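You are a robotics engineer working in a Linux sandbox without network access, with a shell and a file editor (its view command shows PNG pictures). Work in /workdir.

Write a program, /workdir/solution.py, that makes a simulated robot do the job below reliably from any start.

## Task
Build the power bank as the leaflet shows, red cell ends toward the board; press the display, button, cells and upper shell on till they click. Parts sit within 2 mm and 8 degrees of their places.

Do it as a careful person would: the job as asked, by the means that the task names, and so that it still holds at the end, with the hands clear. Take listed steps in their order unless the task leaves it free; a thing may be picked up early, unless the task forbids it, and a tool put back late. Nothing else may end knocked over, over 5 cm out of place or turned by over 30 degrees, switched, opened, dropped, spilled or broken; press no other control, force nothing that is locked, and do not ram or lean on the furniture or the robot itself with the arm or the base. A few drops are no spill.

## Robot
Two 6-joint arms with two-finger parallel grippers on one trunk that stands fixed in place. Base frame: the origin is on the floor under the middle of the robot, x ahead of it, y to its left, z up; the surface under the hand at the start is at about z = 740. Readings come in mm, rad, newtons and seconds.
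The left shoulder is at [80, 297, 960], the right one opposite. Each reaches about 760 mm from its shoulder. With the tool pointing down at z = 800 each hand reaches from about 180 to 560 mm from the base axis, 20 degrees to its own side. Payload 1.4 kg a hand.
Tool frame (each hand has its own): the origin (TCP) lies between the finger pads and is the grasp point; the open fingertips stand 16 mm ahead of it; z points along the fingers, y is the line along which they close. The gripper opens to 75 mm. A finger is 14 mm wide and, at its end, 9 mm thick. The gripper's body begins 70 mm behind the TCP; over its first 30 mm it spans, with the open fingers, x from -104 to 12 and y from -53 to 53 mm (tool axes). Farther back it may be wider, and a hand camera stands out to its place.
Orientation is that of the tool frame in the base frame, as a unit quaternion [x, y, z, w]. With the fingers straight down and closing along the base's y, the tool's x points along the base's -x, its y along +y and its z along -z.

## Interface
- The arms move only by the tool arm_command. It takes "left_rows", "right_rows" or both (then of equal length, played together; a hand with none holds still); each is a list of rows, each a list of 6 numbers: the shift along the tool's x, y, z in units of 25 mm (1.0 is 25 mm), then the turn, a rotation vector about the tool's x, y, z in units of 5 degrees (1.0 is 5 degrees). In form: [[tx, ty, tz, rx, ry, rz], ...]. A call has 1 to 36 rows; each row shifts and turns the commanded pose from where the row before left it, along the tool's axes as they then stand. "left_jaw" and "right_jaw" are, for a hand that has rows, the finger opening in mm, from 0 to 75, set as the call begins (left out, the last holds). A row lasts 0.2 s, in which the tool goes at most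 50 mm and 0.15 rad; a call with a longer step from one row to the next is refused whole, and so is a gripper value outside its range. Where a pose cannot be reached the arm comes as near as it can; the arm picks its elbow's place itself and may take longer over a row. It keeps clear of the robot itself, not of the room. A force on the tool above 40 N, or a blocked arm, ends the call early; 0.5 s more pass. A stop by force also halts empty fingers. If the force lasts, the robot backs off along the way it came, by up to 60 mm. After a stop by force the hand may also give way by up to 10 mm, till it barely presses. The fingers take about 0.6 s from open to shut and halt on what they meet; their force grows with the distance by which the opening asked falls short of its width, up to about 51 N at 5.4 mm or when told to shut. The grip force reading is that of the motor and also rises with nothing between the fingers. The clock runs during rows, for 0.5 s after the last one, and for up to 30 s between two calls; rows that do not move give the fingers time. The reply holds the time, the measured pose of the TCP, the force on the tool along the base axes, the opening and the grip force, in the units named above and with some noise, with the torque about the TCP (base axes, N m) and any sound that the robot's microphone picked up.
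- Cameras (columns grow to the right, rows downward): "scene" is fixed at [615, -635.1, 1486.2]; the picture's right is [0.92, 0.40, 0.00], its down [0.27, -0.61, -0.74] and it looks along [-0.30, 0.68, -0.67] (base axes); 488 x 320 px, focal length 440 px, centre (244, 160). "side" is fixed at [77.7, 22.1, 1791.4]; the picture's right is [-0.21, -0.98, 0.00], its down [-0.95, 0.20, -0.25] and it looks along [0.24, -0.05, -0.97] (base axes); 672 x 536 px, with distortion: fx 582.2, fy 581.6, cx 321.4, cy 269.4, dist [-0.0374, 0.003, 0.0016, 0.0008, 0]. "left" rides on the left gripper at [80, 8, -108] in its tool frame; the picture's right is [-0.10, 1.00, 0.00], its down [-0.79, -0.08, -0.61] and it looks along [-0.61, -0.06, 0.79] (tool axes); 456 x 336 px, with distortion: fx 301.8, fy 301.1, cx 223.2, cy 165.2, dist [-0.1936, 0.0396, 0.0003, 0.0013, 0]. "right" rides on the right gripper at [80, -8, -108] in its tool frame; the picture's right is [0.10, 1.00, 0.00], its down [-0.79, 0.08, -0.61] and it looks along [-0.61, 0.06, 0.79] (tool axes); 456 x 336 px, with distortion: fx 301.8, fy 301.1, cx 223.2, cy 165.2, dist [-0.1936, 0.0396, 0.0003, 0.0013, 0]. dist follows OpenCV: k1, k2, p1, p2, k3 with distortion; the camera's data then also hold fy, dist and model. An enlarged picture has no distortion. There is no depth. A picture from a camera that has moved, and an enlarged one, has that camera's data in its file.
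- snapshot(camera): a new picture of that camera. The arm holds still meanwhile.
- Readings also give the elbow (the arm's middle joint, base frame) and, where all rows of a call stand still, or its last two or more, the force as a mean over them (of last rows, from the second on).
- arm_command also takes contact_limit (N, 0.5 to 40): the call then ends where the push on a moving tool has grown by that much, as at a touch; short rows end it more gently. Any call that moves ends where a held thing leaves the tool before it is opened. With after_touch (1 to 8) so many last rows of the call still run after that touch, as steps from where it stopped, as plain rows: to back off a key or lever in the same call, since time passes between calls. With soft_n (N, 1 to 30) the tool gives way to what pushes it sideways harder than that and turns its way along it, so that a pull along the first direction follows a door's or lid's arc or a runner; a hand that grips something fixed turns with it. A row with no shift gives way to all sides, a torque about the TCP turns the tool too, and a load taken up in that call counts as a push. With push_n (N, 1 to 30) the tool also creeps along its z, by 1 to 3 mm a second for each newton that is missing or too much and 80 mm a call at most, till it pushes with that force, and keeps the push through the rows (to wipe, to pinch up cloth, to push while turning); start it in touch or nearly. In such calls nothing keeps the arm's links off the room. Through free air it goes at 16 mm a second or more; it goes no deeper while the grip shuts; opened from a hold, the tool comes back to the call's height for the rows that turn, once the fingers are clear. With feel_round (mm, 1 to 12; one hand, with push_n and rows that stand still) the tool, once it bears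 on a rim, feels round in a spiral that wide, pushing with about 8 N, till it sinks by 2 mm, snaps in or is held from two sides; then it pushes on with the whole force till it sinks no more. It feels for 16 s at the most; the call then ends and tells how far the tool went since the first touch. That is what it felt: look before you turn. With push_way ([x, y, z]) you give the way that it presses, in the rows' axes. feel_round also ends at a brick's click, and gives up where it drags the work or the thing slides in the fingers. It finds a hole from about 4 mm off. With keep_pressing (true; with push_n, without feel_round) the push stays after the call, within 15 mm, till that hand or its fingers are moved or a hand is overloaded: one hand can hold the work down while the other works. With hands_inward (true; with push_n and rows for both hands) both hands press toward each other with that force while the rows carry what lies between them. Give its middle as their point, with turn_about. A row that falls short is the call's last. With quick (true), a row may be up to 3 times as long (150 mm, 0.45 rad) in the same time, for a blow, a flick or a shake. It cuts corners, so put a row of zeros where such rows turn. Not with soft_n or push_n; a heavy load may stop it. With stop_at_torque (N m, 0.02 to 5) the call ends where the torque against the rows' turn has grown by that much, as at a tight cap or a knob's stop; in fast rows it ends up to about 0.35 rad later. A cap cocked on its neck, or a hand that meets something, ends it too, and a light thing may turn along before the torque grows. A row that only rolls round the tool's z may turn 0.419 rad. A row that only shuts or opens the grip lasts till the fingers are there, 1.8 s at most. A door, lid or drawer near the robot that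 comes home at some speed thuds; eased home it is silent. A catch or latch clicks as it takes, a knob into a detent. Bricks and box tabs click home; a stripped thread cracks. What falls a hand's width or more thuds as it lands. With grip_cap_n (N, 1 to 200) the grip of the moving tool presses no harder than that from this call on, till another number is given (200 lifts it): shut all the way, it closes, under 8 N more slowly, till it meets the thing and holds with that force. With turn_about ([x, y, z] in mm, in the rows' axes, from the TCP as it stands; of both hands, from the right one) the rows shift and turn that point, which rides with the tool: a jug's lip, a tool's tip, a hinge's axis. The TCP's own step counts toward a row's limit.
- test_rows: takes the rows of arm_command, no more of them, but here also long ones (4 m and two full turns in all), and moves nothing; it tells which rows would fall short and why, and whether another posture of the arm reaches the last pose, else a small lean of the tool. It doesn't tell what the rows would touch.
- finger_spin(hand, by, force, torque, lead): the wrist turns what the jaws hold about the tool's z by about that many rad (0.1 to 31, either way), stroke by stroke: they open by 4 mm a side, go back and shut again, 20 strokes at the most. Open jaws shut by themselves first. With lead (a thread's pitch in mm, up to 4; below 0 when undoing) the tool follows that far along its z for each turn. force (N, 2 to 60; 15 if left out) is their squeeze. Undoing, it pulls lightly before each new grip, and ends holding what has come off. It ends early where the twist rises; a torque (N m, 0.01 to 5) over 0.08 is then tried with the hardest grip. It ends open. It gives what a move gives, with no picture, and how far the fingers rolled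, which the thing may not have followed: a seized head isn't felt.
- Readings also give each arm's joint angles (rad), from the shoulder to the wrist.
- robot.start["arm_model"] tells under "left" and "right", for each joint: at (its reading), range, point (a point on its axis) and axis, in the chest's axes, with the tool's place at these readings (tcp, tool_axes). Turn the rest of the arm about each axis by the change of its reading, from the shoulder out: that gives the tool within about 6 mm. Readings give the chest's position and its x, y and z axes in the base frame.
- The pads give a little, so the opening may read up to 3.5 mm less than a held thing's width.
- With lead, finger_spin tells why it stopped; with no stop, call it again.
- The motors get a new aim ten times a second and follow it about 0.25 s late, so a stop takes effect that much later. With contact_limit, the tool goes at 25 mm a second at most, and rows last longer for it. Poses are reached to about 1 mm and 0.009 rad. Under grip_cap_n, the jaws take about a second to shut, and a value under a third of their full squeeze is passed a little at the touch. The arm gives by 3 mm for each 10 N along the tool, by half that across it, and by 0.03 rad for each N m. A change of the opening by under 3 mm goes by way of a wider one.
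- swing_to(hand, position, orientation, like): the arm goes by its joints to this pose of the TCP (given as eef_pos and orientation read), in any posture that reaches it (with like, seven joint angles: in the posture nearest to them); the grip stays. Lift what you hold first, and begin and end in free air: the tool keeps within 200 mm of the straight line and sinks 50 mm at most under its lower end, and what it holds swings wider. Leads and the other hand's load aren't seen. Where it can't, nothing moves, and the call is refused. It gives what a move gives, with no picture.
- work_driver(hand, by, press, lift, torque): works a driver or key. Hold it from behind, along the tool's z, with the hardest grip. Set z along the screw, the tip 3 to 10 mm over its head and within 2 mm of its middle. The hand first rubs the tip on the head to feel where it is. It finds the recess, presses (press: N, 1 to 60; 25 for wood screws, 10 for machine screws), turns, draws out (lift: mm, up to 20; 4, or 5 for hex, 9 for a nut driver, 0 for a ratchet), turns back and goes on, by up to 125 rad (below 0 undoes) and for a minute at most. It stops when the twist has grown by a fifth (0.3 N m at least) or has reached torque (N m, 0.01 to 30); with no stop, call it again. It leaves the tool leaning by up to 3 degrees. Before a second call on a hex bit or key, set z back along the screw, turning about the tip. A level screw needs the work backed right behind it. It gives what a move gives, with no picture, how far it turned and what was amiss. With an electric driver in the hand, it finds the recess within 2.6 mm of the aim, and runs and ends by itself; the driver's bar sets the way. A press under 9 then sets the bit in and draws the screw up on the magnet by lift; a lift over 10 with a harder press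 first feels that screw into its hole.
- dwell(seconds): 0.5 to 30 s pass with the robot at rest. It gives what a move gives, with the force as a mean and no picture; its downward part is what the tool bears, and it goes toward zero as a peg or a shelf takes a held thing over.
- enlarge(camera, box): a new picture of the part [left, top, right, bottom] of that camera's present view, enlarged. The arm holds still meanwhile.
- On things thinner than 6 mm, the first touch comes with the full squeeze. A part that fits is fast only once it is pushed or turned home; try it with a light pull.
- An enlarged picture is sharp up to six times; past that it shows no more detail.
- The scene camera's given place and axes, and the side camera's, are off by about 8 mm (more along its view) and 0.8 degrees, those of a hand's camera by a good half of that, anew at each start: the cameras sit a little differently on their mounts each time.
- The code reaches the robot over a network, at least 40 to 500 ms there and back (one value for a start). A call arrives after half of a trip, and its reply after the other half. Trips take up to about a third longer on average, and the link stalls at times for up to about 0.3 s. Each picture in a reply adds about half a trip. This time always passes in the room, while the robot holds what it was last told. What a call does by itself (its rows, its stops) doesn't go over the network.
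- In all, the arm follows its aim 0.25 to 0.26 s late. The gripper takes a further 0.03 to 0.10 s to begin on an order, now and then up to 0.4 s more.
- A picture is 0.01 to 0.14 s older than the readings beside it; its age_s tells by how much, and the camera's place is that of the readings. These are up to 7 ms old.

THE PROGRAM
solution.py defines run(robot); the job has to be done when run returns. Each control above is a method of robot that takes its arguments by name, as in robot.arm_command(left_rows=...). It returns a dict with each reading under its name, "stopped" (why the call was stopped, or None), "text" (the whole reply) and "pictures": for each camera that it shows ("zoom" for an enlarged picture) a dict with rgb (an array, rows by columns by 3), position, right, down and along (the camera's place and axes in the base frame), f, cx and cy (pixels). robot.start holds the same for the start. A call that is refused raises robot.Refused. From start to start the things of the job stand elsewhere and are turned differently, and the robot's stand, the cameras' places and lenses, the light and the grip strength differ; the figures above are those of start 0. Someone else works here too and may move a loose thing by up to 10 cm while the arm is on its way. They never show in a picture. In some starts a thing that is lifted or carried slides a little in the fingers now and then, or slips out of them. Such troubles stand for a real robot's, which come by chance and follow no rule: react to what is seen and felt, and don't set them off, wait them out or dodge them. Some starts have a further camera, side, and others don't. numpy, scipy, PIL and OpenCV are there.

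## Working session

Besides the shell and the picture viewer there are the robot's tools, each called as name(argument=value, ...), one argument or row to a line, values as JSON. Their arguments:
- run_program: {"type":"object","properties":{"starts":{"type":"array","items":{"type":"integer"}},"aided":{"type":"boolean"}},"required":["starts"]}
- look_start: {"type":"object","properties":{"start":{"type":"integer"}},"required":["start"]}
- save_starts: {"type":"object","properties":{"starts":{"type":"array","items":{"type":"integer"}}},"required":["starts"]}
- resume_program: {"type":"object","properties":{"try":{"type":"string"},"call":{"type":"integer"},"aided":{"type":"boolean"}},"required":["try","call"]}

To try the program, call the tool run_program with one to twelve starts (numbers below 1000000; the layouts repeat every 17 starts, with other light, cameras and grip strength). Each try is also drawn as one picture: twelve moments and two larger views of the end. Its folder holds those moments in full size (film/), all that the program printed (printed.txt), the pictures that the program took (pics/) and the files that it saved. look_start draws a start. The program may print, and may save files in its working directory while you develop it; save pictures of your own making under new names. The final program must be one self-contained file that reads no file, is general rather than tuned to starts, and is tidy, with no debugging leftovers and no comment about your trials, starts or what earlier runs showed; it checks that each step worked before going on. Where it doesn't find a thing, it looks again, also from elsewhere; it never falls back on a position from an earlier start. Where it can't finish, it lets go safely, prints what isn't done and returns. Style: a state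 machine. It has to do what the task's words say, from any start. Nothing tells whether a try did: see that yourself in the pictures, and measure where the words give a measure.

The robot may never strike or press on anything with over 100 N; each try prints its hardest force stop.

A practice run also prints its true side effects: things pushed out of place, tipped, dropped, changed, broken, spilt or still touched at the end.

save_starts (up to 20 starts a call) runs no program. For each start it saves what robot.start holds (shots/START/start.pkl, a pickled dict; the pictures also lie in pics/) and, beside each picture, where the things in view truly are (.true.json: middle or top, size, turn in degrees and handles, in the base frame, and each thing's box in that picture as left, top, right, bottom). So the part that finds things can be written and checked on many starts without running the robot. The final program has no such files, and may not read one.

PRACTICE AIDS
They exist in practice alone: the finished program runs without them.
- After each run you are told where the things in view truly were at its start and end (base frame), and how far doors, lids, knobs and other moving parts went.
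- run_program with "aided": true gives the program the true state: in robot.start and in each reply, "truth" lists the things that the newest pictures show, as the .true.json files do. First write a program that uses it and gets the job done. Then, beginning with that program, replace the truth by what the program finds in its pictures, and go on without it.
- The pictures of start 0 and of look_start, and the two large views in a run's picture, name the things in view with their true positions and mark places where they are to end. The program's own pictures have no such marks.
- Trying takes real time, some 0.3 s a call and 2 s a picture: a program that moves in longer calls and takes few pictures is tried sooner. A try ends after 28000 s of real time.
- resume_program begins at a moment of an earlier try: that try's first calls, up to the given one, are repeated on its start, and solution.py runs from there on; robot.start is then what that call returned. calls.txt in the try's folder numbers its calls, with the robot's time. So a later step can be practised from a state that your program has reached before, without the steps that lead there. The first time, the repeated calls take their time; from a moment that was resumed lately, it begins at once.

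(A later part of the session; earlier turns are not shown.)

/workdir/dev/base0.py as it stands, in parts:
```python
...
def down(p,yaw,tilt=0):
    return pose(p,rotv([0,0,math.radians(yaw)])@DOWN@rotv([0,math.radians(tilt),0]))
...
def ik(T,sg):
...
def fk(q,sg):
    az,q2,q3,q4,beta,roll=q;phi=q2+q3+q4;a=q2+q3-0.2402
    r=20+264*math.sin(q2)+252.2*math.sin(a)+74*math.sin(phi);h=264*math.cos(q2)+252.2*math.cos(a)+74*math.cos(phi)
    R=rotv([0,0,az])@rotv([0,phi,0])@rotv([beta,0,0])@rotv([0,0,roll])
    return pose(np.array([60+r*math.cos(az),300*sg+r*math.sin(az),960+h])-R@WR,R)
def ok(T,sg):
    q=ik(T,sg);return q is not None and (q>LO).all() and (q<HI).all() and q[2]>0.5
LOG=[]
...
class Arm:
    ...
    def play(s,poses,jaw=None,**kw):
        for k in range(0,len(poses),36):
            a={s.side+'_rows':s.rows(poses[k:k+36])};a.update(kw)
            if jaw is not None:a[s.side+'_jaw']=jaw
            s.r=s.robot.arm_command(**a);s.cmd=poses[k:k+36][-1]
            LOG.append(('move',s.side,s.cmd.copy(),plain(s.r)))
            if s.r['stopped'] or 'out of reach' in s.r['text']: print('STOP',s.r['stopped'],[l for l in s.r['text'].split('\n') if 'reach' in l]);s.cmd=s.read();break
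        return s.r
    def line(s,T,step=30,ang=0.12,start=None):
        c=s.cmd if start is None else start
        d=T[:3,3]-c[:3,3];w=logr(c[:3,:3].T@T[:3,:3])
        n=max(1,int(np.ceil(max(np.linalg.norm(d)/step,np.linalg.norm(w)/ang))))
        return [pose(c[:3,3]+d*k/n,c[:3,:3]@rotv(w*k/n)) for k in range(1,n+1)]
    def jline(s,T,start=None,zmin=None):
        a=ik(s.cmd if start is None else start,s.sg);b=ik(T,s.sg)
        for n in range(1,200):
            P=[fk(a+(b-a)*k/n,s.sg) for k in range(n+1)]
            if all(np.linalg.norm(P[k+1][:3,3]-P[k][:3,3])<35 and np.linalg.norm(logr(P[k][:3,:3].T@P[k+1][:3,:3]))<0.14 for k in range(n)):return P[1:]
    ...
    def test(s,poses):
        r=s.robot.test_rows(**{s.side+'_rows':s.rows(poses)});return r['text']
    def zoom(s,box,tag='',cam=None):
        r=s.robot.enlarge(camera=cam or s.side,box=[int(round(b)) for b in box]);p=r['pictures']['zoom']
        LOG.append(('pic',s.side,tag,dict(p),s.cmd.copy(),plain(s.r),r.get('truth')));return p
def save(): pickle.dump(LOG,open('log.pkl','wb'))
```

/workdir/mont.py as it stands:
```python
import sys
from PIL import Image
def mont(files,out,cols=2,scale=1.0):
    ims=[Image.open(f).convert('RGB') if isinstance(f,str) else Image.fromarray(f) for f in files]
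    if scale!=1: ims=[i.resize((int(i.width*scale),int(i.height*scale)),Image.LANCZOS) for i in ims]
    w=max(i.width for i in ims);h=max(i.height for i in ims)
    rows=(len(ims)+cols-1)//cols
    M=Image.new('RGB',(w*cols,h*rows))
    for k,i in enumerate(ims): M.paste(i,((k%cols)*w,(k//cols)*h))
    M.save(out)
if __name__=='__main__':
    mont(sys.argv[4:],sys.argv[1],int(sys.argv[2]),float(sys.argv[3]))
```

```bash
cd /workdir; cat > dev/e3.py <<'E'
def run(robot):
    A={s:Arm(robot,s) for s in('left','right')}
    LOG.append(('start',robot.start['arm_model'],robot.start['truth']))
    l,r=A['left'],A['right']
    l.play(l.jline(down([330,150,900],0)))
    r.play(r.jline(down([330,-250,900],0)))
    for a in(l,r):
        for w in(75,50,25,10,0):
            a.play([a.cmd]*3,jaw=w)
            a.zoom([0,0,456,336],'fing/%d'%w); a.zoom([130,100,320,240],'fingz/%d'%w)
            if w<30: a.zoom([185,115,265,175],'fingzz/%d'%w)
    l.play([l.cmd]*3,jaw=30);r.play([r.cmd]*3,jaw=75)
    # the right camera looks at the left hand
    for yaw in(0,-50,-100):
        l.play(l.jline(down([330,60,850],yaw)))
        T=down([330,-55,925],85,-30);print(ok(T,-1),r.test(r.jline(T)))
        r.play(r.jline(T))
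        p=r.zoom([0,0,456,336],'other')
        d=l.cmd[:3,3]+[0,0,15]-p['position'];x=(d@p['right'])/(d@p['along']);y=(d@p['down'])/(d@p['along'])
        u=223+302*x;v=165+302*y;print(u,v)
        r.zoom([max(u-90,0),max(v-66,0),u+90,v+66],'otherz')
        for c in('scene','side'):
            p=robot.start['pictures'][c];d=l.cmd[:3,3]+[0,0,70]-p['position'];u=p['cx']+p['f']*(d@p['right'])/(d@p['along']);v=p['cy']+p['f']*(d@p['down'])/(d@p['along'])
            try:r.zoom([u-110,v-80,u+110,v+80],c,cam=c)
            except robot.Refused as e:print(e)
        r.play(r.jline(down([330,-250,900],0)))
    l.play(l.jline(down([280,400,980],0)))
    r.play(r.jline(down([300,-10,830],20)));r.play(r.line(down([300,-10,785],20)),jaw=75)
    r.zoom([0,0,456,336],'dyn/full')
    t=[x for x in robot.dwell(seconds=0.5)['truth'] if 'lower' in x['name']];print(t)
    q0=ik(r.cmd,-1);box=[110,0,340,170]
    for j,d in enumerate([.002,.003,.003,.004,.004,.008]):
        for k in[1,2,3,4,5,6,5,4,3,2,1,0,-1,-2,-3,-4,-5,-6,-4,-2,0]:
            q=q0.copy();q[j]+=k*d
            r.play([fk(q,-1)]);r.zoom(box,'dyn/%d/%d'%(j,k))
    save()
E
cat dev/base0.py dev/e3.py > solution.py
```

```text
(no output)
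```

run_program(
  starts=[14],
  aided=true,
)

```text
start 14: the program crashed; ended at 49 s after 61 calls; force stops 0; side effects: none; picture: runs/008_start14/film.png
truly, at the start (base frame, mm): white lower shell middle [277.0, 0.0, 747.0], turned -75.0 degrees; black contact bar middle [465.0, -266.0, 748.0], turned 173.0 degrees; yellow torch module middle [327.0, -134.0, 748.0], turned -68.0 degrees; green charger board middle [457.0, -31.0, 747.0], turned -139.0 degrees; blue charge display middle [324.0, -251.0, 747.0], turned 149.0 degrees; red button cap middle [470.0, 275.0, 748.0], turned -52.0 degrees; purple cell middle [510.0, 177.0, 752.0], turned 91.0 degrees; purple cell middle [462.0, -115.0, 752.0], turned 168.0 degrees; purple cell middle [534.0, 236.0, 752.0], turned -2.0 degrees; purple cell middle [414.0, 328.0, 749.0], turned 106.0 degrees; grey upper shell middle [306.0, 238.0, 748.0], turned 67.0 degrees; red banana plug middle [430.0, -378.0, 745.0], turned -90.0 degrees; red test lead middle [320.0, -410.0, 743.0]; leaflet middle [691.0, 32.0, 873.0], turned -90.0 degrees
truly, at the end (base frame, mm): white lower shell middle [277.0, 0.0, 747.0], turned -75.0 degrees; black contact bar middle [465.0, -266.0, 748.0], turned 173.0 degrees; yellow torch module middle [327.0, -134.0, 748.0], turned -68.0 degrees; green charger board middle [457.0, -31.0, 747.0], turned -139.0 degrees; blue charge display middle [324.0, -251.0, 747.0], turned 149.0 degrees; red button cap middle [470.0, 275.0, 748.0], turned -52.0 degrees; purple cell middle [510.0, 177.0, 752.0], turned 91.0 degrees; purple cell middle [462.0, -115.0, 752.0], turned 168.0 degrees; purple cell middle [534.0, 236.0, 752.0], turned -2.0 degrees; purple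 cell middle [414.0, 328.0, 749.0], turned 106.0 degrees; grey upper shell middle [306.0, 238.0, 748.0], turned 67.0 degrees; red banana plug middle [430.0, -378.0, 745.0], turned -90.0 degrees; red test lead middle [320.0, -410.0, 743.0]; red banana plug middle [430.0, -442.0, 745.0], turned -90.0 degrees; leaflet middle [691.0, 32.0, 873.0], turned -90.0 degrees; black banana plug middle [430.0, -508.0, 745.0], turned -90.0 degrees
True right hand would fall short: row 12 (row 12: the arm would meet the other arm; short by 6.0 mm and 0.035 rad; no clear posture reaches the last pose from here; it does with the tool turned by [-0.017, -0.227, -0.14] rad about the base axes)
STOP None ['right hand out of reach, approached as far as the arm can: row 12 (row 12: the arm would meet the other arm; short by 6.0 mm and 0.035 rad)']
229.2533308575067 165.1764685813025
True right hand would fall short: row 10, 11, 12 (row 10: the arm would meet the other arm; short by 17.0 mm and 0.122 rad; no clear posture reaches the last pose from here; it does with the tool turned by [0.349, -0.349, -0.192] rad about the base axes)
STOP None ['right hand out of reach, approached as far as the arm can: row 10 (row 10: the arm would meet the other arm; short by 16.0 mm and 0.122 rad)']
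286.4635925041739 196.1095278895795
True right hand would fall short: row 6, 7, 8, 9, 10, 11, 12 (row 6: the arm would meet the other arm; short by 8.0 mm and 0.07 rad; no clear posture reaches the last pose from here)
STOP None ['right hand out of reach, approached as far as the arm can: row 6 (row 6: the arm would meet the other arm; short by 9.0 mm and 0.07 rad)']
399.5264396162296 211.95606198398127
Traceback (most recent call last):
  File "solution.py", line 89, in run
    r.zoom([max(u-90,0),max(v-66,0),u+90,v+66],'otherz')
    ~~~~~~^^^^^^^^^^^^^^^^^^^^^^^^^^^^^^^^^^^^^^^^^^^^^^
  File "solution.py", line 66, in zoom
    r=s.robot.enlarge(camera=cam or s.side,box=[int(round(b)) for b in box]);p=r['pictures']['zoom']
Refused: 490 is not a number from 0 to 456
```

```bash
cd /workdir; rm -f tmp/*; python3 - <<'E'
import pickle,cv2,numpy as np
from mont import mont
L=pickle.load(open('runs/008_start14/log.pkl','rb'))
g=lambda f:[cv2.putText(np.clip(255*(e[3]['rgb']/255.)**.6,0,255).astype('u1'),str(i),(5,15),0,0.5,(255,255,0),1) for i,e in enumerate(L) if e[0]=='pic' and f(e)]
mont(g(lambda e:e[1]=='right' and e[2] in('fing/75','fingz/75','fingz/25','fingzz/25','fingzz/10','fingzz/0'))+g(lambda e:e[2]=='otherz'),'tmp/a.png',3,1.1)
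mont(g(lambda e:e[2] in('scene','side')),'tmp/b.png',4,.6)
E
ls tmp
```

```text
Traceback (most recent call last):
  File "<stdin>", line 3, in <module>
FileNotFoundError: [Errno 2] No such file or directory: 'runs/008_start14/log.pkl'
```

```bash
cd /workdir && ls -la . src dev && wc -l src/* dev/*.py
```

```text
.:
total 52
drwxr-xr-x  9 agent agent 4096 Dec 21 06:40 .
drwxr-xr-x 22 root  root  4096 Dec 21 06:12 ..
drwxr-xr-x  2 agent agent 4096 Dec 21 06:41 dev
-rw-r--r--  1 agent agent  583 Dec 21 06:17 mont.py
drwxr-xr-x  2 agent agent 4096 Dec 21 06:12 pics
drwxr-xr-x  8 agent agent 4096 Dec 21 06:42 runs
drwxr-xr-x 31 agent agent 4096 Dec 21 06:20 shots
-rw-r--r--  1 agent agent 5831 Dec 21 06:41 solution.py
drwxr-xr-x  2 agent agent 4096 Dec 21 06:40 src
drwxr-xr-x  3 agent agent 4096 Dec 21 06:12 start0
drwxr-xr-x  2 agent agent 4096 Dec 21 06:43 tmp

dev:
total 60
drwxr-xr-x 2 agent agent 4096 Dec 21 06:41 .
drwxr-xr-x 9 agent agent 4096 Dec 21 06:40 ..
-rw-r--r-- 1 agent agent 3931 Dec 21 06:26 base0.py
-rw-r--r-- 1 agent agent 1029 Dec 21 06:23 e1.py
-rw-r--r-- 1 agent agent 2119 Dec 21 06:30 e2.py
-rw-r--r-- 1 agent agent 1900 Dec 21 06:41 e3.py
-rw-r--r-- 1 agent agent 9321 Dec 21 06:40 f1.pkl
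-rw-r--r-- 1 agent agent 1366 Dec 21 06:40 f1.py
-rw-r--r-- 1 agent agent 1192 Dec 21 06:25 kin.py
-rw-r--r-- 1 agent agent 1176 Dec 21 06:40 lib.py
-rw-r--r-- 1 agent agent 4918 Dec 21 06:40 params.py
-rw-r--r-- 1 agent agent 1002 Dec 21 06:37 rect.py

src:
total 36
drwxr-xr-x 2 agent agent  4096 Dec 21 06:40 .
drwxr-xr-x 9 agent agent  4096 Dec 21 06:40 ..
-rw-r--r-- 1 agent agent  1850 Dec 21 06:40 10_geom.py
-rw-r--r-- 1 agent agent  4606 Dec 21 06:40 20_shapes.py
-rw-r--r-- 1 agent agent   606 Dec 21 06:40 25_palette.py
-rw-r--r-- 1 agent agent 11215 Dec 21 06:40 30_vision.py
   85 src/10_geom.py
   91 src/20_shapes.py
   15 src/25_palette.py
  225 src/30_vision.py
   68 dev/base0.py
   20 dev/e1.py
   38 dev/e2.py
   36 dev/e3.py
   25 dev/f1.py
   27 dev/kin.py
   23 dev/lib.py
   62 dev/params.py
   16 dev/rect.py
  731 total
```

```bash
cd /workdir && cat dev/base0.py dev/e3.py
```

```text
import pickle,time,math
import numpy as np, cv2
from scipy.spatial.transform import Rotation as Rot
def pose(p=(0,0,0),R=np.eye(3)):
    T=np.eye(4);T[:3,:3]=R;T[:3,3]=p;return T
def rotv(v): return Rot.from_rotvec(np.asarray(v,float)).as_matrix()
def logr(R): return Rot.from_matrix(R).as_rotvec()
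def inv(T): return pose(-T[:3,:3].T@T[:3,3],T[:3,:3].T)
DOWN=np.diag([-1.,1,-1])
def down(p,yaw,tilt=0):
    return pose(p,rotv([0,0,math.radians(yaw)])@DOWN@rotv([0,math.radians(tilt),0]))
WR=np.array([-44.05,0,-166.3]);UP=np.array([0,0,1.])
LO=np.array([-2.5,-1.53,0.25,-1.5,-1.5,-2.03]);HI=np.array([2.5,2.05,3.05,1.5,1.5,2.03])
def ik(T,sg):
    W=T[:3,3]+T[:3,:3]@WR-[60,300*sg,960];az=math.atan2(W[1],W[0])
    e=np.array([math.cos(az),math.sin(az),0]);n=np.array([-e[1],e[0],0]);z=T[:3,2]
    phi=math.atan2(z@e,z[2])%(2*math.pi);beta=-math.asin(np.clip(z@n,-1,1))
    r=W@e-20-74*math.sin(phi);h=W[2]-74*math.cos(phi);d2=r*r+h*h
    c=(d2-264**2-252.2**2)/(2*264*252.2)
    if abs(c)>1:return None
    b=math.acos(c);q2=math.atan2(r,h)-math.atan2(252.2*math.sin(b),264+252.2*c);q3=b+0.2402
    xr=math.cos(phi)*e-math.sin(phi)*UP
    return np.array([az,q2,q3,phi-q2-q3,beta,math.atan2(np.cross(xr,T[:3,0])@z,xr@T[:3,0])])
def fk(q,sg):
    az,q2,q3,q4,beta,roll=q;phi=q2+q3+q4;a=q2+q3-0.2402
    r=20+264*math.sin(q2)+252.2*math.sin(a)+74*math.sin(phi);h=264*math.cos(q2)+252.2*math.cos(a)+74*math.cos(phi)
    R=rotv([0,0,az])@rotv([0,phi,0])@rotv([beta,0,0])@rotv([0,0,roll])
    return pose(np.array([60+r*math.cos(az),300*sg+r*math.sin(az),960+h])-R@WR,R)
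def ok(T,sg):
    q=ik(T,sg);return q is not None and (q>LO).all() and (q<HI).all() and q[2]>0.5
LOG=[]
def plain(r): return {k:v for k,v in r.items() if k!='pictures'}
class Arm:
    def __init__(s,robot,side):
        s.robot=robot;s.side=side;s.sg=1 if side=='left' else -1;s.r=robot.start;s.cmd=s.read()
    def read(s): return pose(s.r[s.side+'_eef_pos'],Rot.from_quat(s.r[s.side+'_orientation']).as_matrix())
    def q(s):
        a=s.r[s.side+'_joint angles'];return np.array([-s.sg*a[0],a[1],a[3],a[4],-s.sg*(a[5]-math.pi/2),-s.sg*a[6]])
    def rows(s,poses):
        rows=[];c=s.cmd
        for T in poses:
            D=inv(c)@T;rows.append([float(x) for x in np.r_[D[:3,3]/25,np.degrees(logr(D[:3,:3]))/5]]);c=T
        return rows
    def play(s,poses,jaw=None,**kw):
        for k in range(0,len(poses),36):
            a={s.side+'_rows':s.rows(poses[k:k+36])};a.update(kw)
            if jaw is not None:a[s.side+'_jaw']=jaw
            s.r=s.robot.arm_command(**a);s.cmd=poses[k:k+36][-1]
            LOG.append(('move',s.side,s.cmd.copy(),plain(s.r)))
            if s.r['stopped'] or 'out of reach' in s.r['text']: print('STOP',s.r['stopped'],[l for l in s.r['text'].split('\n') if 'reach' in l]);s.cmd=s.read();break
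        return s.r
    def line(s,T,step=30,ang=0.12,start=None):
        c=s.cmd if start is None else start
        d=T[:3,3]-c[:3,3];w=logr(c[:3,:3].T@T[:3,:3])
        n=max(1,int(np.ceil(max(np.linalg.norm(d)/step,np.linalg.norm(w)/ang))))
        return [pose(c[:3,3]+d*k/n,c[:3,:3]@rotv(w*k/n)) for k in range(1,n+1)]
    def jline(s,T,start=None,zmin=None):
        a=ik(s.cmd if start is None else start,s.sg);b=ik(T,s.sg)
        for n in range(1,200):
            P=[fk(a+(b-a)*k/n,s.sg) for k in range(n+1)]
            if all(np.linalg.norm(P[k+1][:3,3]-P[k][:3,3])<35 and np.linalg.norm(logr(P[k][:3,:3].T@P[k+1][:3,:3]))<0.14 for k in range(n)):return P[1:]
    def go(s,T,step=30,**kw): return s.play(s.line(T,step),**kw)
    def test(s,poses):
        r=s.robot.test_rows(**{s.side+'_rows':s.rows(poses)});return r['text']
    def zoom(s,box,tag='',cam=None):
        r=s.robot.enlarge(camera=cam or s.side,box=[int(round(b)) for b in box]);p=r['pictures']['zoom']
        LOG.append(('pic',s.side,tag,dict(p),s.cmd.copy(),plain(s.r),r.get('truth')));return p
def save(): pickle.dump(LOG,open('log.pkl','wb'))
def run(robot):
    A={s:Arm(robot,s) for s in('left','right')}
    LOG.append(('start',robot.start['arm_model'],robot.start['truth']))
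    l,r=A['left'],A['right']
    l.play(l.jline(down([330,150,900],0)))
    r.play(r.jline(down([330,-250,900],0)))
    for a in(l,r):
        for w in(75,50,25,10,0):
            a.play([a.cmd]*3,jaw=w)
            a.zoom([0,0,456,336],'fing/%d'%w); a.zoom([130,100,320,240],'fingz/%d'%w)
            if w<30: a.zoom([185,115,265,175],'fingzz/%d'%w)
    l.play([l.cmd]*3,jaw=30);r.play([r.cmd]*3,jaw=75)
    # the right camera looks at the left hand
    for yaw in(0,-50,-100):
        l.play(l.jline(down([330,60,850],yaw)))
        T=down([330,-55,925],85,-30);print(ok(T,-1),r.test(r.jline(T)))
        r.play(r.jline(T))
        p=r.zoom([0,0,456,336],'other')
        d=l.cmd[:3,3]+[0,0,15]-p['position'];x=(d@p['right'])/(d@p['along']);y=(d@p['down'])/(d@p['along'])
        u=223+302*x;v=165+302*y;print(u,v)
        r.zoom([max(u-90,0),max(v-66,0),u+90,v+66],'otherz')
        for c in('scene','side'):
            p=robot.start['pictures'][c];d=l.cmd[:3,3]+[0,0,70]-p['position'];u=p['cx']+p['f']*(d@p['right'])/(d@p['along']);v=p['cy']+p['f']*(d@p['down'])/(d@p['along'])
            try:r.zoom([u-110,v-80,u+110,v+80],c,cam=c)
            except robot.Refused as e:print(e)
        r.play(r.jline(down([330,-250,900],0)))
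    l.play(l.jline(down([280,400,980],0)))
    r.play(r.jline(down([300,-10,830],20)));r.play(r.line(down([300,-10,785],20)),jaw=75)
    r.zoom([0,0,456,336],'dyn/full')
    t=[x for x in robot.dwell(seconds=0.5)['truth'] if 'lower' in x['name']];print(t)
    q0=ik(r.cmd,-1);box=[110,0,340,170]
    for j,d in enumerate([.002,.003,.003,.004,.004,.008]):
        for k in[1,2,3,4,5,6,5,4,3,2,1,0,-1,-2,-3,-4,-5,-6,-4,-2,0]:
            q=q0.copy();q[j]+=k*d
            r.play([fk(q,-1)]);r.zoom(box,'dyn/%d/%d'%(j,k))
    save()
```

```bash
cd /workdir && cat src/10_geom.py src/20_shapes.py src/25_palette.py src/30_vision.py
```

```text
import itertools
import math
from dataclasses import dataclass, field

import cv2
import numpy as np
from scipy.optimize import least_squares
from scipy.spatial import ConvexHull
from scipy.spatial.transform import Rotation

# ---------------------------------------------------------------------------
# Poses: 4 x 4 matrices, in mm and rad
# ---------------------------------------------------------------------------

X, Y, Z = np.eye(3)
DEG = math.pi / 180


def rot(vector):
    return cv2.Rodrigues(np.asarray(vector, float))[0]


def rotvec(matrix):
    return Rotation.from_matrix(matrix[:3, :3]).as_rotvec()


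def pose(position=(0, 0, 0), rotation=np.eye(3)):
    T = np.eye(4)
    T[:3, :3] = rotation
    T[:3, 3] = position
    return T


def shift(x=0.0, y=0.0, z=0.0):
    return pose((x, y, z))


def turn(axis, angle):
    return pose(rotation=rot(np.asarray(axis, float) * angle))


def inv(T):
    return pose(-T[:3, :3].T @ T[:3, 3], T[:3, :3].T)


def apply(T, points):
    return np.asarray(points, float) @ T[:3, :3].T + T[:3, 3]


def twist(T):
    """A pose as six numbers: its shift and its rotation vector."""
    return np.r_[T[:3, 3], rotvec(T)]


def untwist(six):
    return pose(six[:3], rot(six[3:]))


def unit(vector):
    return np.asarray(vector, float) / np.linalg.norm(vector)


def wrap(angle):
    return (angle + math.pi) % (2 * math.pi) - math.pi


def heading(vector):
    return math.atan2(vector[1], vector[0])


def angle_between(a, b):
    return math.acos(np.clip(unit(a) @ unit(b), -1, 1))


def rotation_onto(a, b):
    """The least rotation that takes direction a to direction b."""
    axis = np.cross(a, b)
    size = np.linalg.norm(axis)
    return rot(axis / size * angle_between(a, b)) if size > 1e-9 else np.eye(3)


def distance(A, B):
    return float(np.linalg.norm(A[:3, 3] - B[:3, 3]))


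# ---------------------------------------------------------------------------
# Shapes: unions of convex solids, each of one colour
# ---------------------------------------------------------------------------

COLOURS = ("bench", "mat", "white", "black", "grey", "metal", "yellow", "red", "purple", "blue", "green",
           "background", "unknown")
(BENCH, MAT, WHITE, BLACK, GREY, METAL, YELLOW, RED, PURPLE, BLUE, GREEN,
 BACKGROUND, UNKNOWN) = range(len(COLOURS))


def box(colour, x, y, z):
    return colour, np.array(list(itertools.product(x, y, z)), float)


def rounded(colour, x, y, z, radius, top=0.0, bottom=0.0):
    """A box with rounded upright edges and a chamfer at its top and its bottom."""
    points = []
    for height, inset in {0: (z[0], bottom), 1: (z[0] + bottom, 0), 2: (z[1] - top, 0), 3: (z[1], top)}.values():
        for quarter, (cx, cy) in enumerate([(x[1] - radius, y[1] - radius), (x[0] + radius, y[1] - radius),
                                            (x[0] + radius, y[0] + radius), (x[1] - radius, y[0] + radius)]):
            for a in np.linspace(0, math.pi / 2, 4 if radius > 2 else 2) + quarter * math.pi / 2:
                r = max(radius - inset, 0.01)
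                points.append((cx + r * math.cos(a), cy + r * math.sin(a), height))
    return colour, np.array(points)


def lathe(colour, profile, centre=(0, 0), axis=2, sides=28):
    """A round body about an axis; the profile lists (place along the axis, radius)."""
    a = (np.arange(sides) + 0.5) * 2 * math.pi / sides
    rings = [np.c_[centre[0] + r * np.cos(a), centre[1] + r * np.sin(a), np.full(sides, h)] for h, r in profile]
    return colour, np.roll(np.vstack(rings), axis - 2, axis=1)


def roofed(colour, x, y, z, ridge_x, ridge_y, rise):
    """A box whose top narrows to a smaller rectangle over its last `rise` mm."""
    return colour, np.vstack([box(colour, x, y, (z[0], z[1] - rise))[1], box(colour, ridge_x, ridge_y, z[1:])[1]])


def both(half):
    return -half, half


class Shape:
    """Casts rays at a union of convex solids and lists their outlines."""

    def __init__(self, solids):
        self.colour = np.array([colour for colour, _ in solids])
        self.points = np.vstack([points for _, points in solids])
        planes, edges, self.spans, first = [], [], [], 0
        for number, (_, points) in enumerate(solids):
            hull = ConvexHull(points)
            _, keep, face = np.unique(hull.equations.round(4), axis=0, return_index=True, return_inverse=True)
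            face = face.ravel() + sum(map(len, planes))
            for i, others in enumerate(hull.neighbors):
                for j in others[(others > i) & (face[others] != face[i])]:
                    a, b = np.intersect1d(hull.simplices[i], hull.simplices[j]) + first
                    edges.append((a, b, face[i], face[j], number))
            self.spans.append((face.min(), face.max() + 1))
            planes.append(hull.equations[keep])
            first += len(points)
        self.planes = np.vstack(planes)
        self.edges = np.array(edges)
        self.boxes = np.array([[points.min(0), points.max(0)] for _, points in solids])
        self.low, self.high = self.points.min(0), self.points.max(0)
        self.middle = (self.low + self.high) / 2
        self.corners = box(0, *zip(self.low, self.high))[1]

    def cast(self, eye, rays):
        """For each ray from the eye: how far along it the first hit lies, and on which solid."""
        depth, solid = np.full(len(rays), np.inf), np.full(len(rays), -1)
        rays = np.ascontiguousarray(rays.T)
        inverse = 1 / np.where(np.abs(rays) < 1e-12, 1e-12, rays)
        room = -(self.planes[:, :3] @ eye + self.planes[:, 3])
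        for number, ((a, b), bounds) in enumerate(zip(self.spans, self.boxes - eye)):
            ends = bounds[:, :, None] * inverse
            near = np.flatnonzero(ends.min(0).max(0) <= ends.max(0).min(0))
            if not len(near):
                continue
            slope = self.planes[a:b, :3] @ rays[:, near]
            t = room[a:b, None] / np.where(slope == 0, 1e-12, slope)
            enter = np.where(slope < 0, t, 0).max(0)
            hit = (enter <= np.where(slope >= 0, t, np.inf).min(0)) & (enter < depth[near]) & (enter > 0)
            depth[near[hit]], solid[near[hit]] = enter[hit], number
        return depth, solid

    def outline(self, eye):
        """The edges at which a solid turns away from the eye."""
        facing = self.planes[:, :3] @ eye + self.planes[:, 3] > 0
        return self.edges[facing[self.edges[:, 2]] != facing[self.edges[:, 3]]]


PALETTE = {
    BENCH: [(-0.3, 0, 0, 0.5, 0.04, 0.05)],
    MAT: [(-0.1, -0.8, 0.4, 0.5, 0.2, 0.1)],
    WHITE: [(-0.1, 0.19, 0.1, 0.5, 0.05, 0.06)],
    BLACK: [(-1.5, 0.15, 0.15, 0.35, 0.08, 0.08)],
    GREY: [(-0.7, 0.17, 0.2, 0.35, 0.06, 0.06)],
    METAL: [(-0.1, 0.2, 0.1, 0.4, 0.06, 0.06), (-0.3, 0.05, 0.02, 0.3, 0.06, 0.06), (-0.3, -0.3, 0.25, 0.3, 0.2, 0.1)],
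    YELLOW: [(0, 0.4, -1.1, 0.5, 0.12, 0.35)],
    RED: [(-0.2, 1.2, 0.1, 0.5, 0.3, 0.15)],
    PURPLE: [(-0.4, 0.5, 0.8, 0.5, 0.2, 0.2)],
    BLUE: [(0, -0.3, 0.8, 0.5, 0.15, 0.2)],
    GREEN: [(-0.7, -0.5, -0.4, 0.4, 0.2, 0.15)],
}


# ---------------------------------------------------------------------------
# Pictures: colours, edges and the fitting of shapes
# ---------------------------------------------------------------------------

TONE_LOW, TONE_HIGH, TONE_STEPS = np.array([-3.0, -1.8, -2.4]), np.array([0.7, 1.8, 1.8]), np.array([25, 121, 141])


def tones(rgb):
    """Brightness and two colour ratios, all as logarithms."""
    logs = np.log(rgb + np.float32(10))
    return np.stack([np.log(rgb.max(-1) + np.float32(10)),
                     logs[..., 0] - logs[..., 1], logs[..., 2] - logs[..., 1]], -1)


def colour_table():
    """For each step of tone, how well it suits each colour, from 0 to 1."""
    grid = np.stack(np.meshgrid(*map(np.linspace, TONE_LOW, TONE_HIGH, TONE_STEPS), indexing="ij"), -1).reshape(-1, 3)
    table = np.zeros((len(COLOURS), len(grid)), np.float32)
    for colour, blobs in PALETTE.items():
        for *middle, along_l, along_a, along_b in blobs:
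            far = (((grid - middle) / (along_l, along_a, along_b)) ** 2).sum(1)
            table[colour] = np.maximum(table[colour], (1 + far / 8) ** -4)
    table[BACKGROUND] = np.maximum(table[BENCH], table[MAT])
    return table


SUITS = colour_table()


def bench_tone(rgb):
    """The tone of the lit bench in a picture, or None where too little of it shows."""
    tone = tones(rgb[::2, ::2].astype(np.float32)).reshape(-1, 3)
    tone = tone[(np.abs(tone[:, 1] + 0.19) < 0.13) & (np.abs(tone[:, 2] + 0.16) < 0.12) & (tone[:, 0] > 4.3)]
    if len(tone) < 1500:
        return None
    lit = tone[tone[:, 0] >= np.median(tone[:, 0])]
    return np.median(lit, 0)


class Picture:
    """An undistorted picture. `eye` is the camera's pose in the frame in which shapes are placed."""

    def __init__(self, data, balance, eye=np.eye(4)):
        self.f, self.centre = data["f"], np.array([data["cx"], data["cy"]])
        self.rgb = cv2.GaussianBlur(np.asarray(data["rgb"], np.float32), (0, 0), 0.6)
        self.size = np.array(self.rgb.shape[1::-1])
        self.eye = eye
        self.tone = tones(self.rgb) - np.float32(balance)
        steps = np.rint((self.tone - TONE_LOW) / (TONE_HIGH - TONE_LOW) * (TONE_STEPS - 1)).astype(np.int32)
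        self.index = np.ravel_multi_index(tuple(np.moveaxis(steps, -1, 0)), TONE_STEPS, mode="clip").astype(np.int32)

    def project(self, points):
        local = apply(inv(self.eye), points)
        return self.centre + self.f * local[..., :2] / np.maximum(local[..., 2:], 1.0)

    def rays(self, pixels):
        pixels = np.atleast_2d(pixels)
        return np.c_[(pixels - self.centre) / self.f, np.ones(len(pixels))] @ self.eye[:3, :3].T

    def onto_plane(self, pixels, height):
        rays = self.rays(pixels)
        return self.eye[:3, 3] + rays * ((height - self.eye[2, 3]) / rays[:, 2:])

    def holds(self, pixels, margin=0):
        return ((pixels >= margin) & (pixels <= self.size - 1 - margin)).all(-1)

    def suits(self, colour, pixels=None):
        if pixels is None:
            return SUITS[colour][self.index]
        u, v = np.moveaxis(np.clip(np.rint(pixels), 0, self.size - 1).astype(int), -1, 0)
        return SUITS[colour, self.index[v, u]]

    def render(self, scene, pixels):
        """Depth, colour, shape and solid seen at these pixels, for a scene of (shape, pose) pairs."""
        rays = self.rays(pixels)
        depth, colour = np.full(len(rays), np.inf), np.full(len(rays), BACKGROUND)
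        owner, solid = np.full(len(rays), -1), np.full(len(rays), -1)
        for number, (shape, T) in enumerate(scene):
            far, which = shape.cast(apply(inv(T), self.eye[:3, 3]), rays @ T[:3, :3])
            nearer = far < depth
            depth[nearer], colour[nearer] = far[nearer], shape.colour[which[nearer]]
            owner[nearer], solid[nearer] = number, which[nearer]
        return depth, colour, owner, solid


@dataclass
class Outline:
    """Points on a shape's visible colour edges in one picture."""
    points: np.ndarray      # in the shape's frame
    pixels: np.ndarray
    normals: np.ndarray     # in the picture, from the inner colour to the outer
    inner: np.ndarray
    outer: np.ndarray
    edges: np.ndarray
    places: np.ndarray


def find_outline(picture, shape, T, others=(), spacing=5.0, most=500):
    edges = shape.outline(apply(inv(T), picture.eye[:3, 3]))
    ends = shape.points[edges[:, :2]]
    ahead = apply(inv(picture.eye) @ T, ends)[..., 2].min(1) > 20
    edges, ends = edges[ahead], ends[ahead]
    tips = picture.project(apply(T, ends))
    along = tips[:, 1] - tips[:, 0]
    lengths = np.linalg.norm(along, axis=1) + 1e-9
    total = np.r_[0, np.cumsum(lengths)]
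    marks = np.arange(spacing / 2, total[-1], spacing)
    which = np.searchsorted(total, marks) - 1
    places = (marks - total[which]) / lengths[which]
    points = ends[which, 0] + places[:, None] * (ends[which, 1] - ends[which, 0])
    pixels = picture.project(apply(T, points))
    keep = np.flatnonzero(picture.holds(pixels, 3))
    keep = keep[::max(1, len(keep) // (3 * most))]
    which, places, points, pixels = which[keep], places[keep], points[keep], pixels[keep]
    normals = (along / lengths[:, None])[which][:, ::-1] * (1, -1)
    sides = np.vstack([pixels - 0.6 * normals, pixels + 0.6 * normals])
    depth, colour, owner, solid = (a.reshape(2, -1) for a in picture.render([(shape, T), *others], sides))
    own_depth = apply(inv(picture.eye) @ T, points)[:, 2]
    own = (owner == 0) & (solid == edges[which, 4])
    flip = own[1].astype(int)
    rows = np.arange(len(points))
    inner, outer = colour[flip, rows], colour[1 - flip, rows]
    keep = ((own[0] != own[1]) & (inner != outer) & (inner != UNKNOWN) & (outer != UNKNOWN)
            & (depth[1 - flip, rows] > own_depth - 1.5 * own_depth / picture.f - 1.0))
    normals = normals * (1 - 2 * flip)[:, None]
    return Outline(*(a[keep] for a in (points, pixels, normals, inner, outer, edges[which, :2], places)))


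def find_edges(picture, outline, reach):
    """Seeks each outline point's edge along its normal: the offsets in pixels and how clear they are, 0 to 1."""
    side = 4
    steps = np.arange(-reach - side, reach + side + 1)
    line = (outline.pixels[:, None] + steps[:, None] * outline.normals[:, None]).astype(np.float32)
    across = (outline.normals[:, None, ::-1] * (1, -1)).astype(np.float32)
    rgb = sum(cv2.remap(picture.rgb, line + k * across, None, cv2.INTER_LINEAR, borderMode=cv2.BORDER_REPLICATE)
              for k in (-1.5, 0, 1.5)) / 3
    inner, outer = picture.suits(outline.inner[:, None], line), picture.suits(outline.outer[:, None], line)
    n = len(steps)

    def mean(values, offsets):
        return sum(values[:, side + k:n - side + k] for k in offsets) / len(offsets)

    share = 1 / (inner + outer + 0.01)
    before, after = mean(inner * share, (-4, -3, -2)), mean(outer * share, (2, 3, 4))
    slope = np.linalg.norm(rgb[:, 2:] - rgb[:, :-2], axis=2)[:, side - 2:n - side]
    left, middle, right = slope[:, :-2], slope[:, 1:-1], slope[:, 2:]
    contrast = middle / (middle + 4 + 0.05 * mean(rgb.max(2), (0,)))
    clarity = before * after * contrast * (middle >= left) * (middle >= right)
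    best = (clarity * (1 - 0.35 * (steps[side:-side] / reach) ** 2)).argmax(1)
    rows = np.arange(len(best))
    left, middle, right = left[rows, best], middle[rows, best], right[rows, best]
    return best - reach + 0.5 * (right - left) / np.maximum(2 * middle - left - right, 1e-3), clarity[rows, best]


def edge_slopes(picture, T, outline):
    """How each outline point moves along its normal, in pixels, with a twist of the shape."""
    to_camera = inv(picture.eye) @ T
    local = apply(to_camera, outline.points)
    lean = -(outline.normals * local[:, :2]).sum(1) / local[:, 2]
    push = (np.c_[outline.normals, lean] * (picture.f / local[:, 2:])) @ to_camera[:3, :3]
    return np.c_[push, np.cross(outline.points, push)], picture.f / local[:, 2]


@dataclass
class Fit:
    T: np.ndarray
    support: float          # the share of the expected outline that was found
    count: int              # outline points found
    spread: np.ndarray      # covariance of the pose, as a twist in the shape's frame


def fit_shape(pictures, shape, T, sigma, others=(), reaches=(8, 4, 2), prior=None):
    """Moves a shape till its outline lies on the pictures' edges.

    `sigma` tells how far it may stray from `prior` (by default from T) along and about its own axes.
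    """
    prior = T if prior is None else prior
    stiffness = np.diag(np.asarray(sigma, float) ** -2)
    result = Fit(T, 0.0, 0, np.linalg.inv(stiffness))
    for reach in reaches:
        found = []
        for picture in pictures:
            outline = find_outline(picture, shape, T, others)
            if len(outline.points):
                found.append((*find_edges(picture, outline, reach), *edge_slopes(picture, T, outline)))
        if not found:
            return Fit(T, 0.0, 0, result.spread)
        offsets, clarity, slopes, scale = map(np.concatenate, zip(*found))
        noise = np.hypot(0.45, 0.06 * scale)
        weight = np.clip(clarity / 0.4, 0, 1) ** 2 / (3 * noise) ** 2
        stray, step = twist(inv(prior) @ T), np.zeros(6)
        for width in np.geomspace(max(reach, 2), max(reach / 3, 1), 5):
            left = offsets - slopes @ step
            robust = weight / (1 + (left / (width * noise / 0.6)) ** 2) ** 2
            information = slopes.T @ (slopes * robust[:, None]) + stiffness
            step = np.linalg.solve(information, slopes.T @ (robust * offsets) - stiffness @ stray)
        T = T @ untwist(step)
        good = (np.abs(offsets - slopes @ step) < 2.2 * noise) & (clarity > 0.15)
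        result = Fit(T, float(good.mean()), int(good.sum()), np.linalg.inv(information))
    return result


def slide_shape(picture, shape, T, others=(), reach=40):
    """The shift in the picture at which a shape's outline best parts its colours: (score, moved pose)."""
    outline = find_outline(picture, shape, T, others, most=80)
    if len(outline.points) < 8:
        return -1.0, T
    keep = slice(None, None, max(1, len(outline.points) // 120))
    pixels, normals, inner, outer = (a[keep] for a in (outline.pixels, outline.normals, outline.inner, outline.outer))
    best, score = np.zeros(2), -1.0
    for stride in (max(reach / 10, 1.5), 1.0):
        steps = np.arange(-reach, reach + 0.1, stride)
        shifts = best + np.stack(np.meshgrid(steps, steps), -1).reshape(-1, 2)
        scores = 0
        for way, wanted, unwanted in ((-1, inner, outer), (1, outer, inner)):
            probes = pixels + way * (1.5 + stride * 0.7) * normals + shifts[:, None]
            yes, no = picture.suits(wanted, probes), picture.suits(unwanted, probes)
            scores = scores + (picture.holds(probes) * (yes - no) / (yes + no + 0.02)).mean(1) / 2
        best, score, reach = shifts[scores.argmax()], float(scores.max()), math.ceil(stride)
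    middle = apply(T, outline.points.mean(0))
    before, after = picture.rays(picture.project(middle) + np.array([(0, 0), best]))
    eye = picture.eye[:3, 3]
    return score, shift(*eye) @ pose(rotation=rotation_onto(before, after)) @ shift(*-eye) @ T
```

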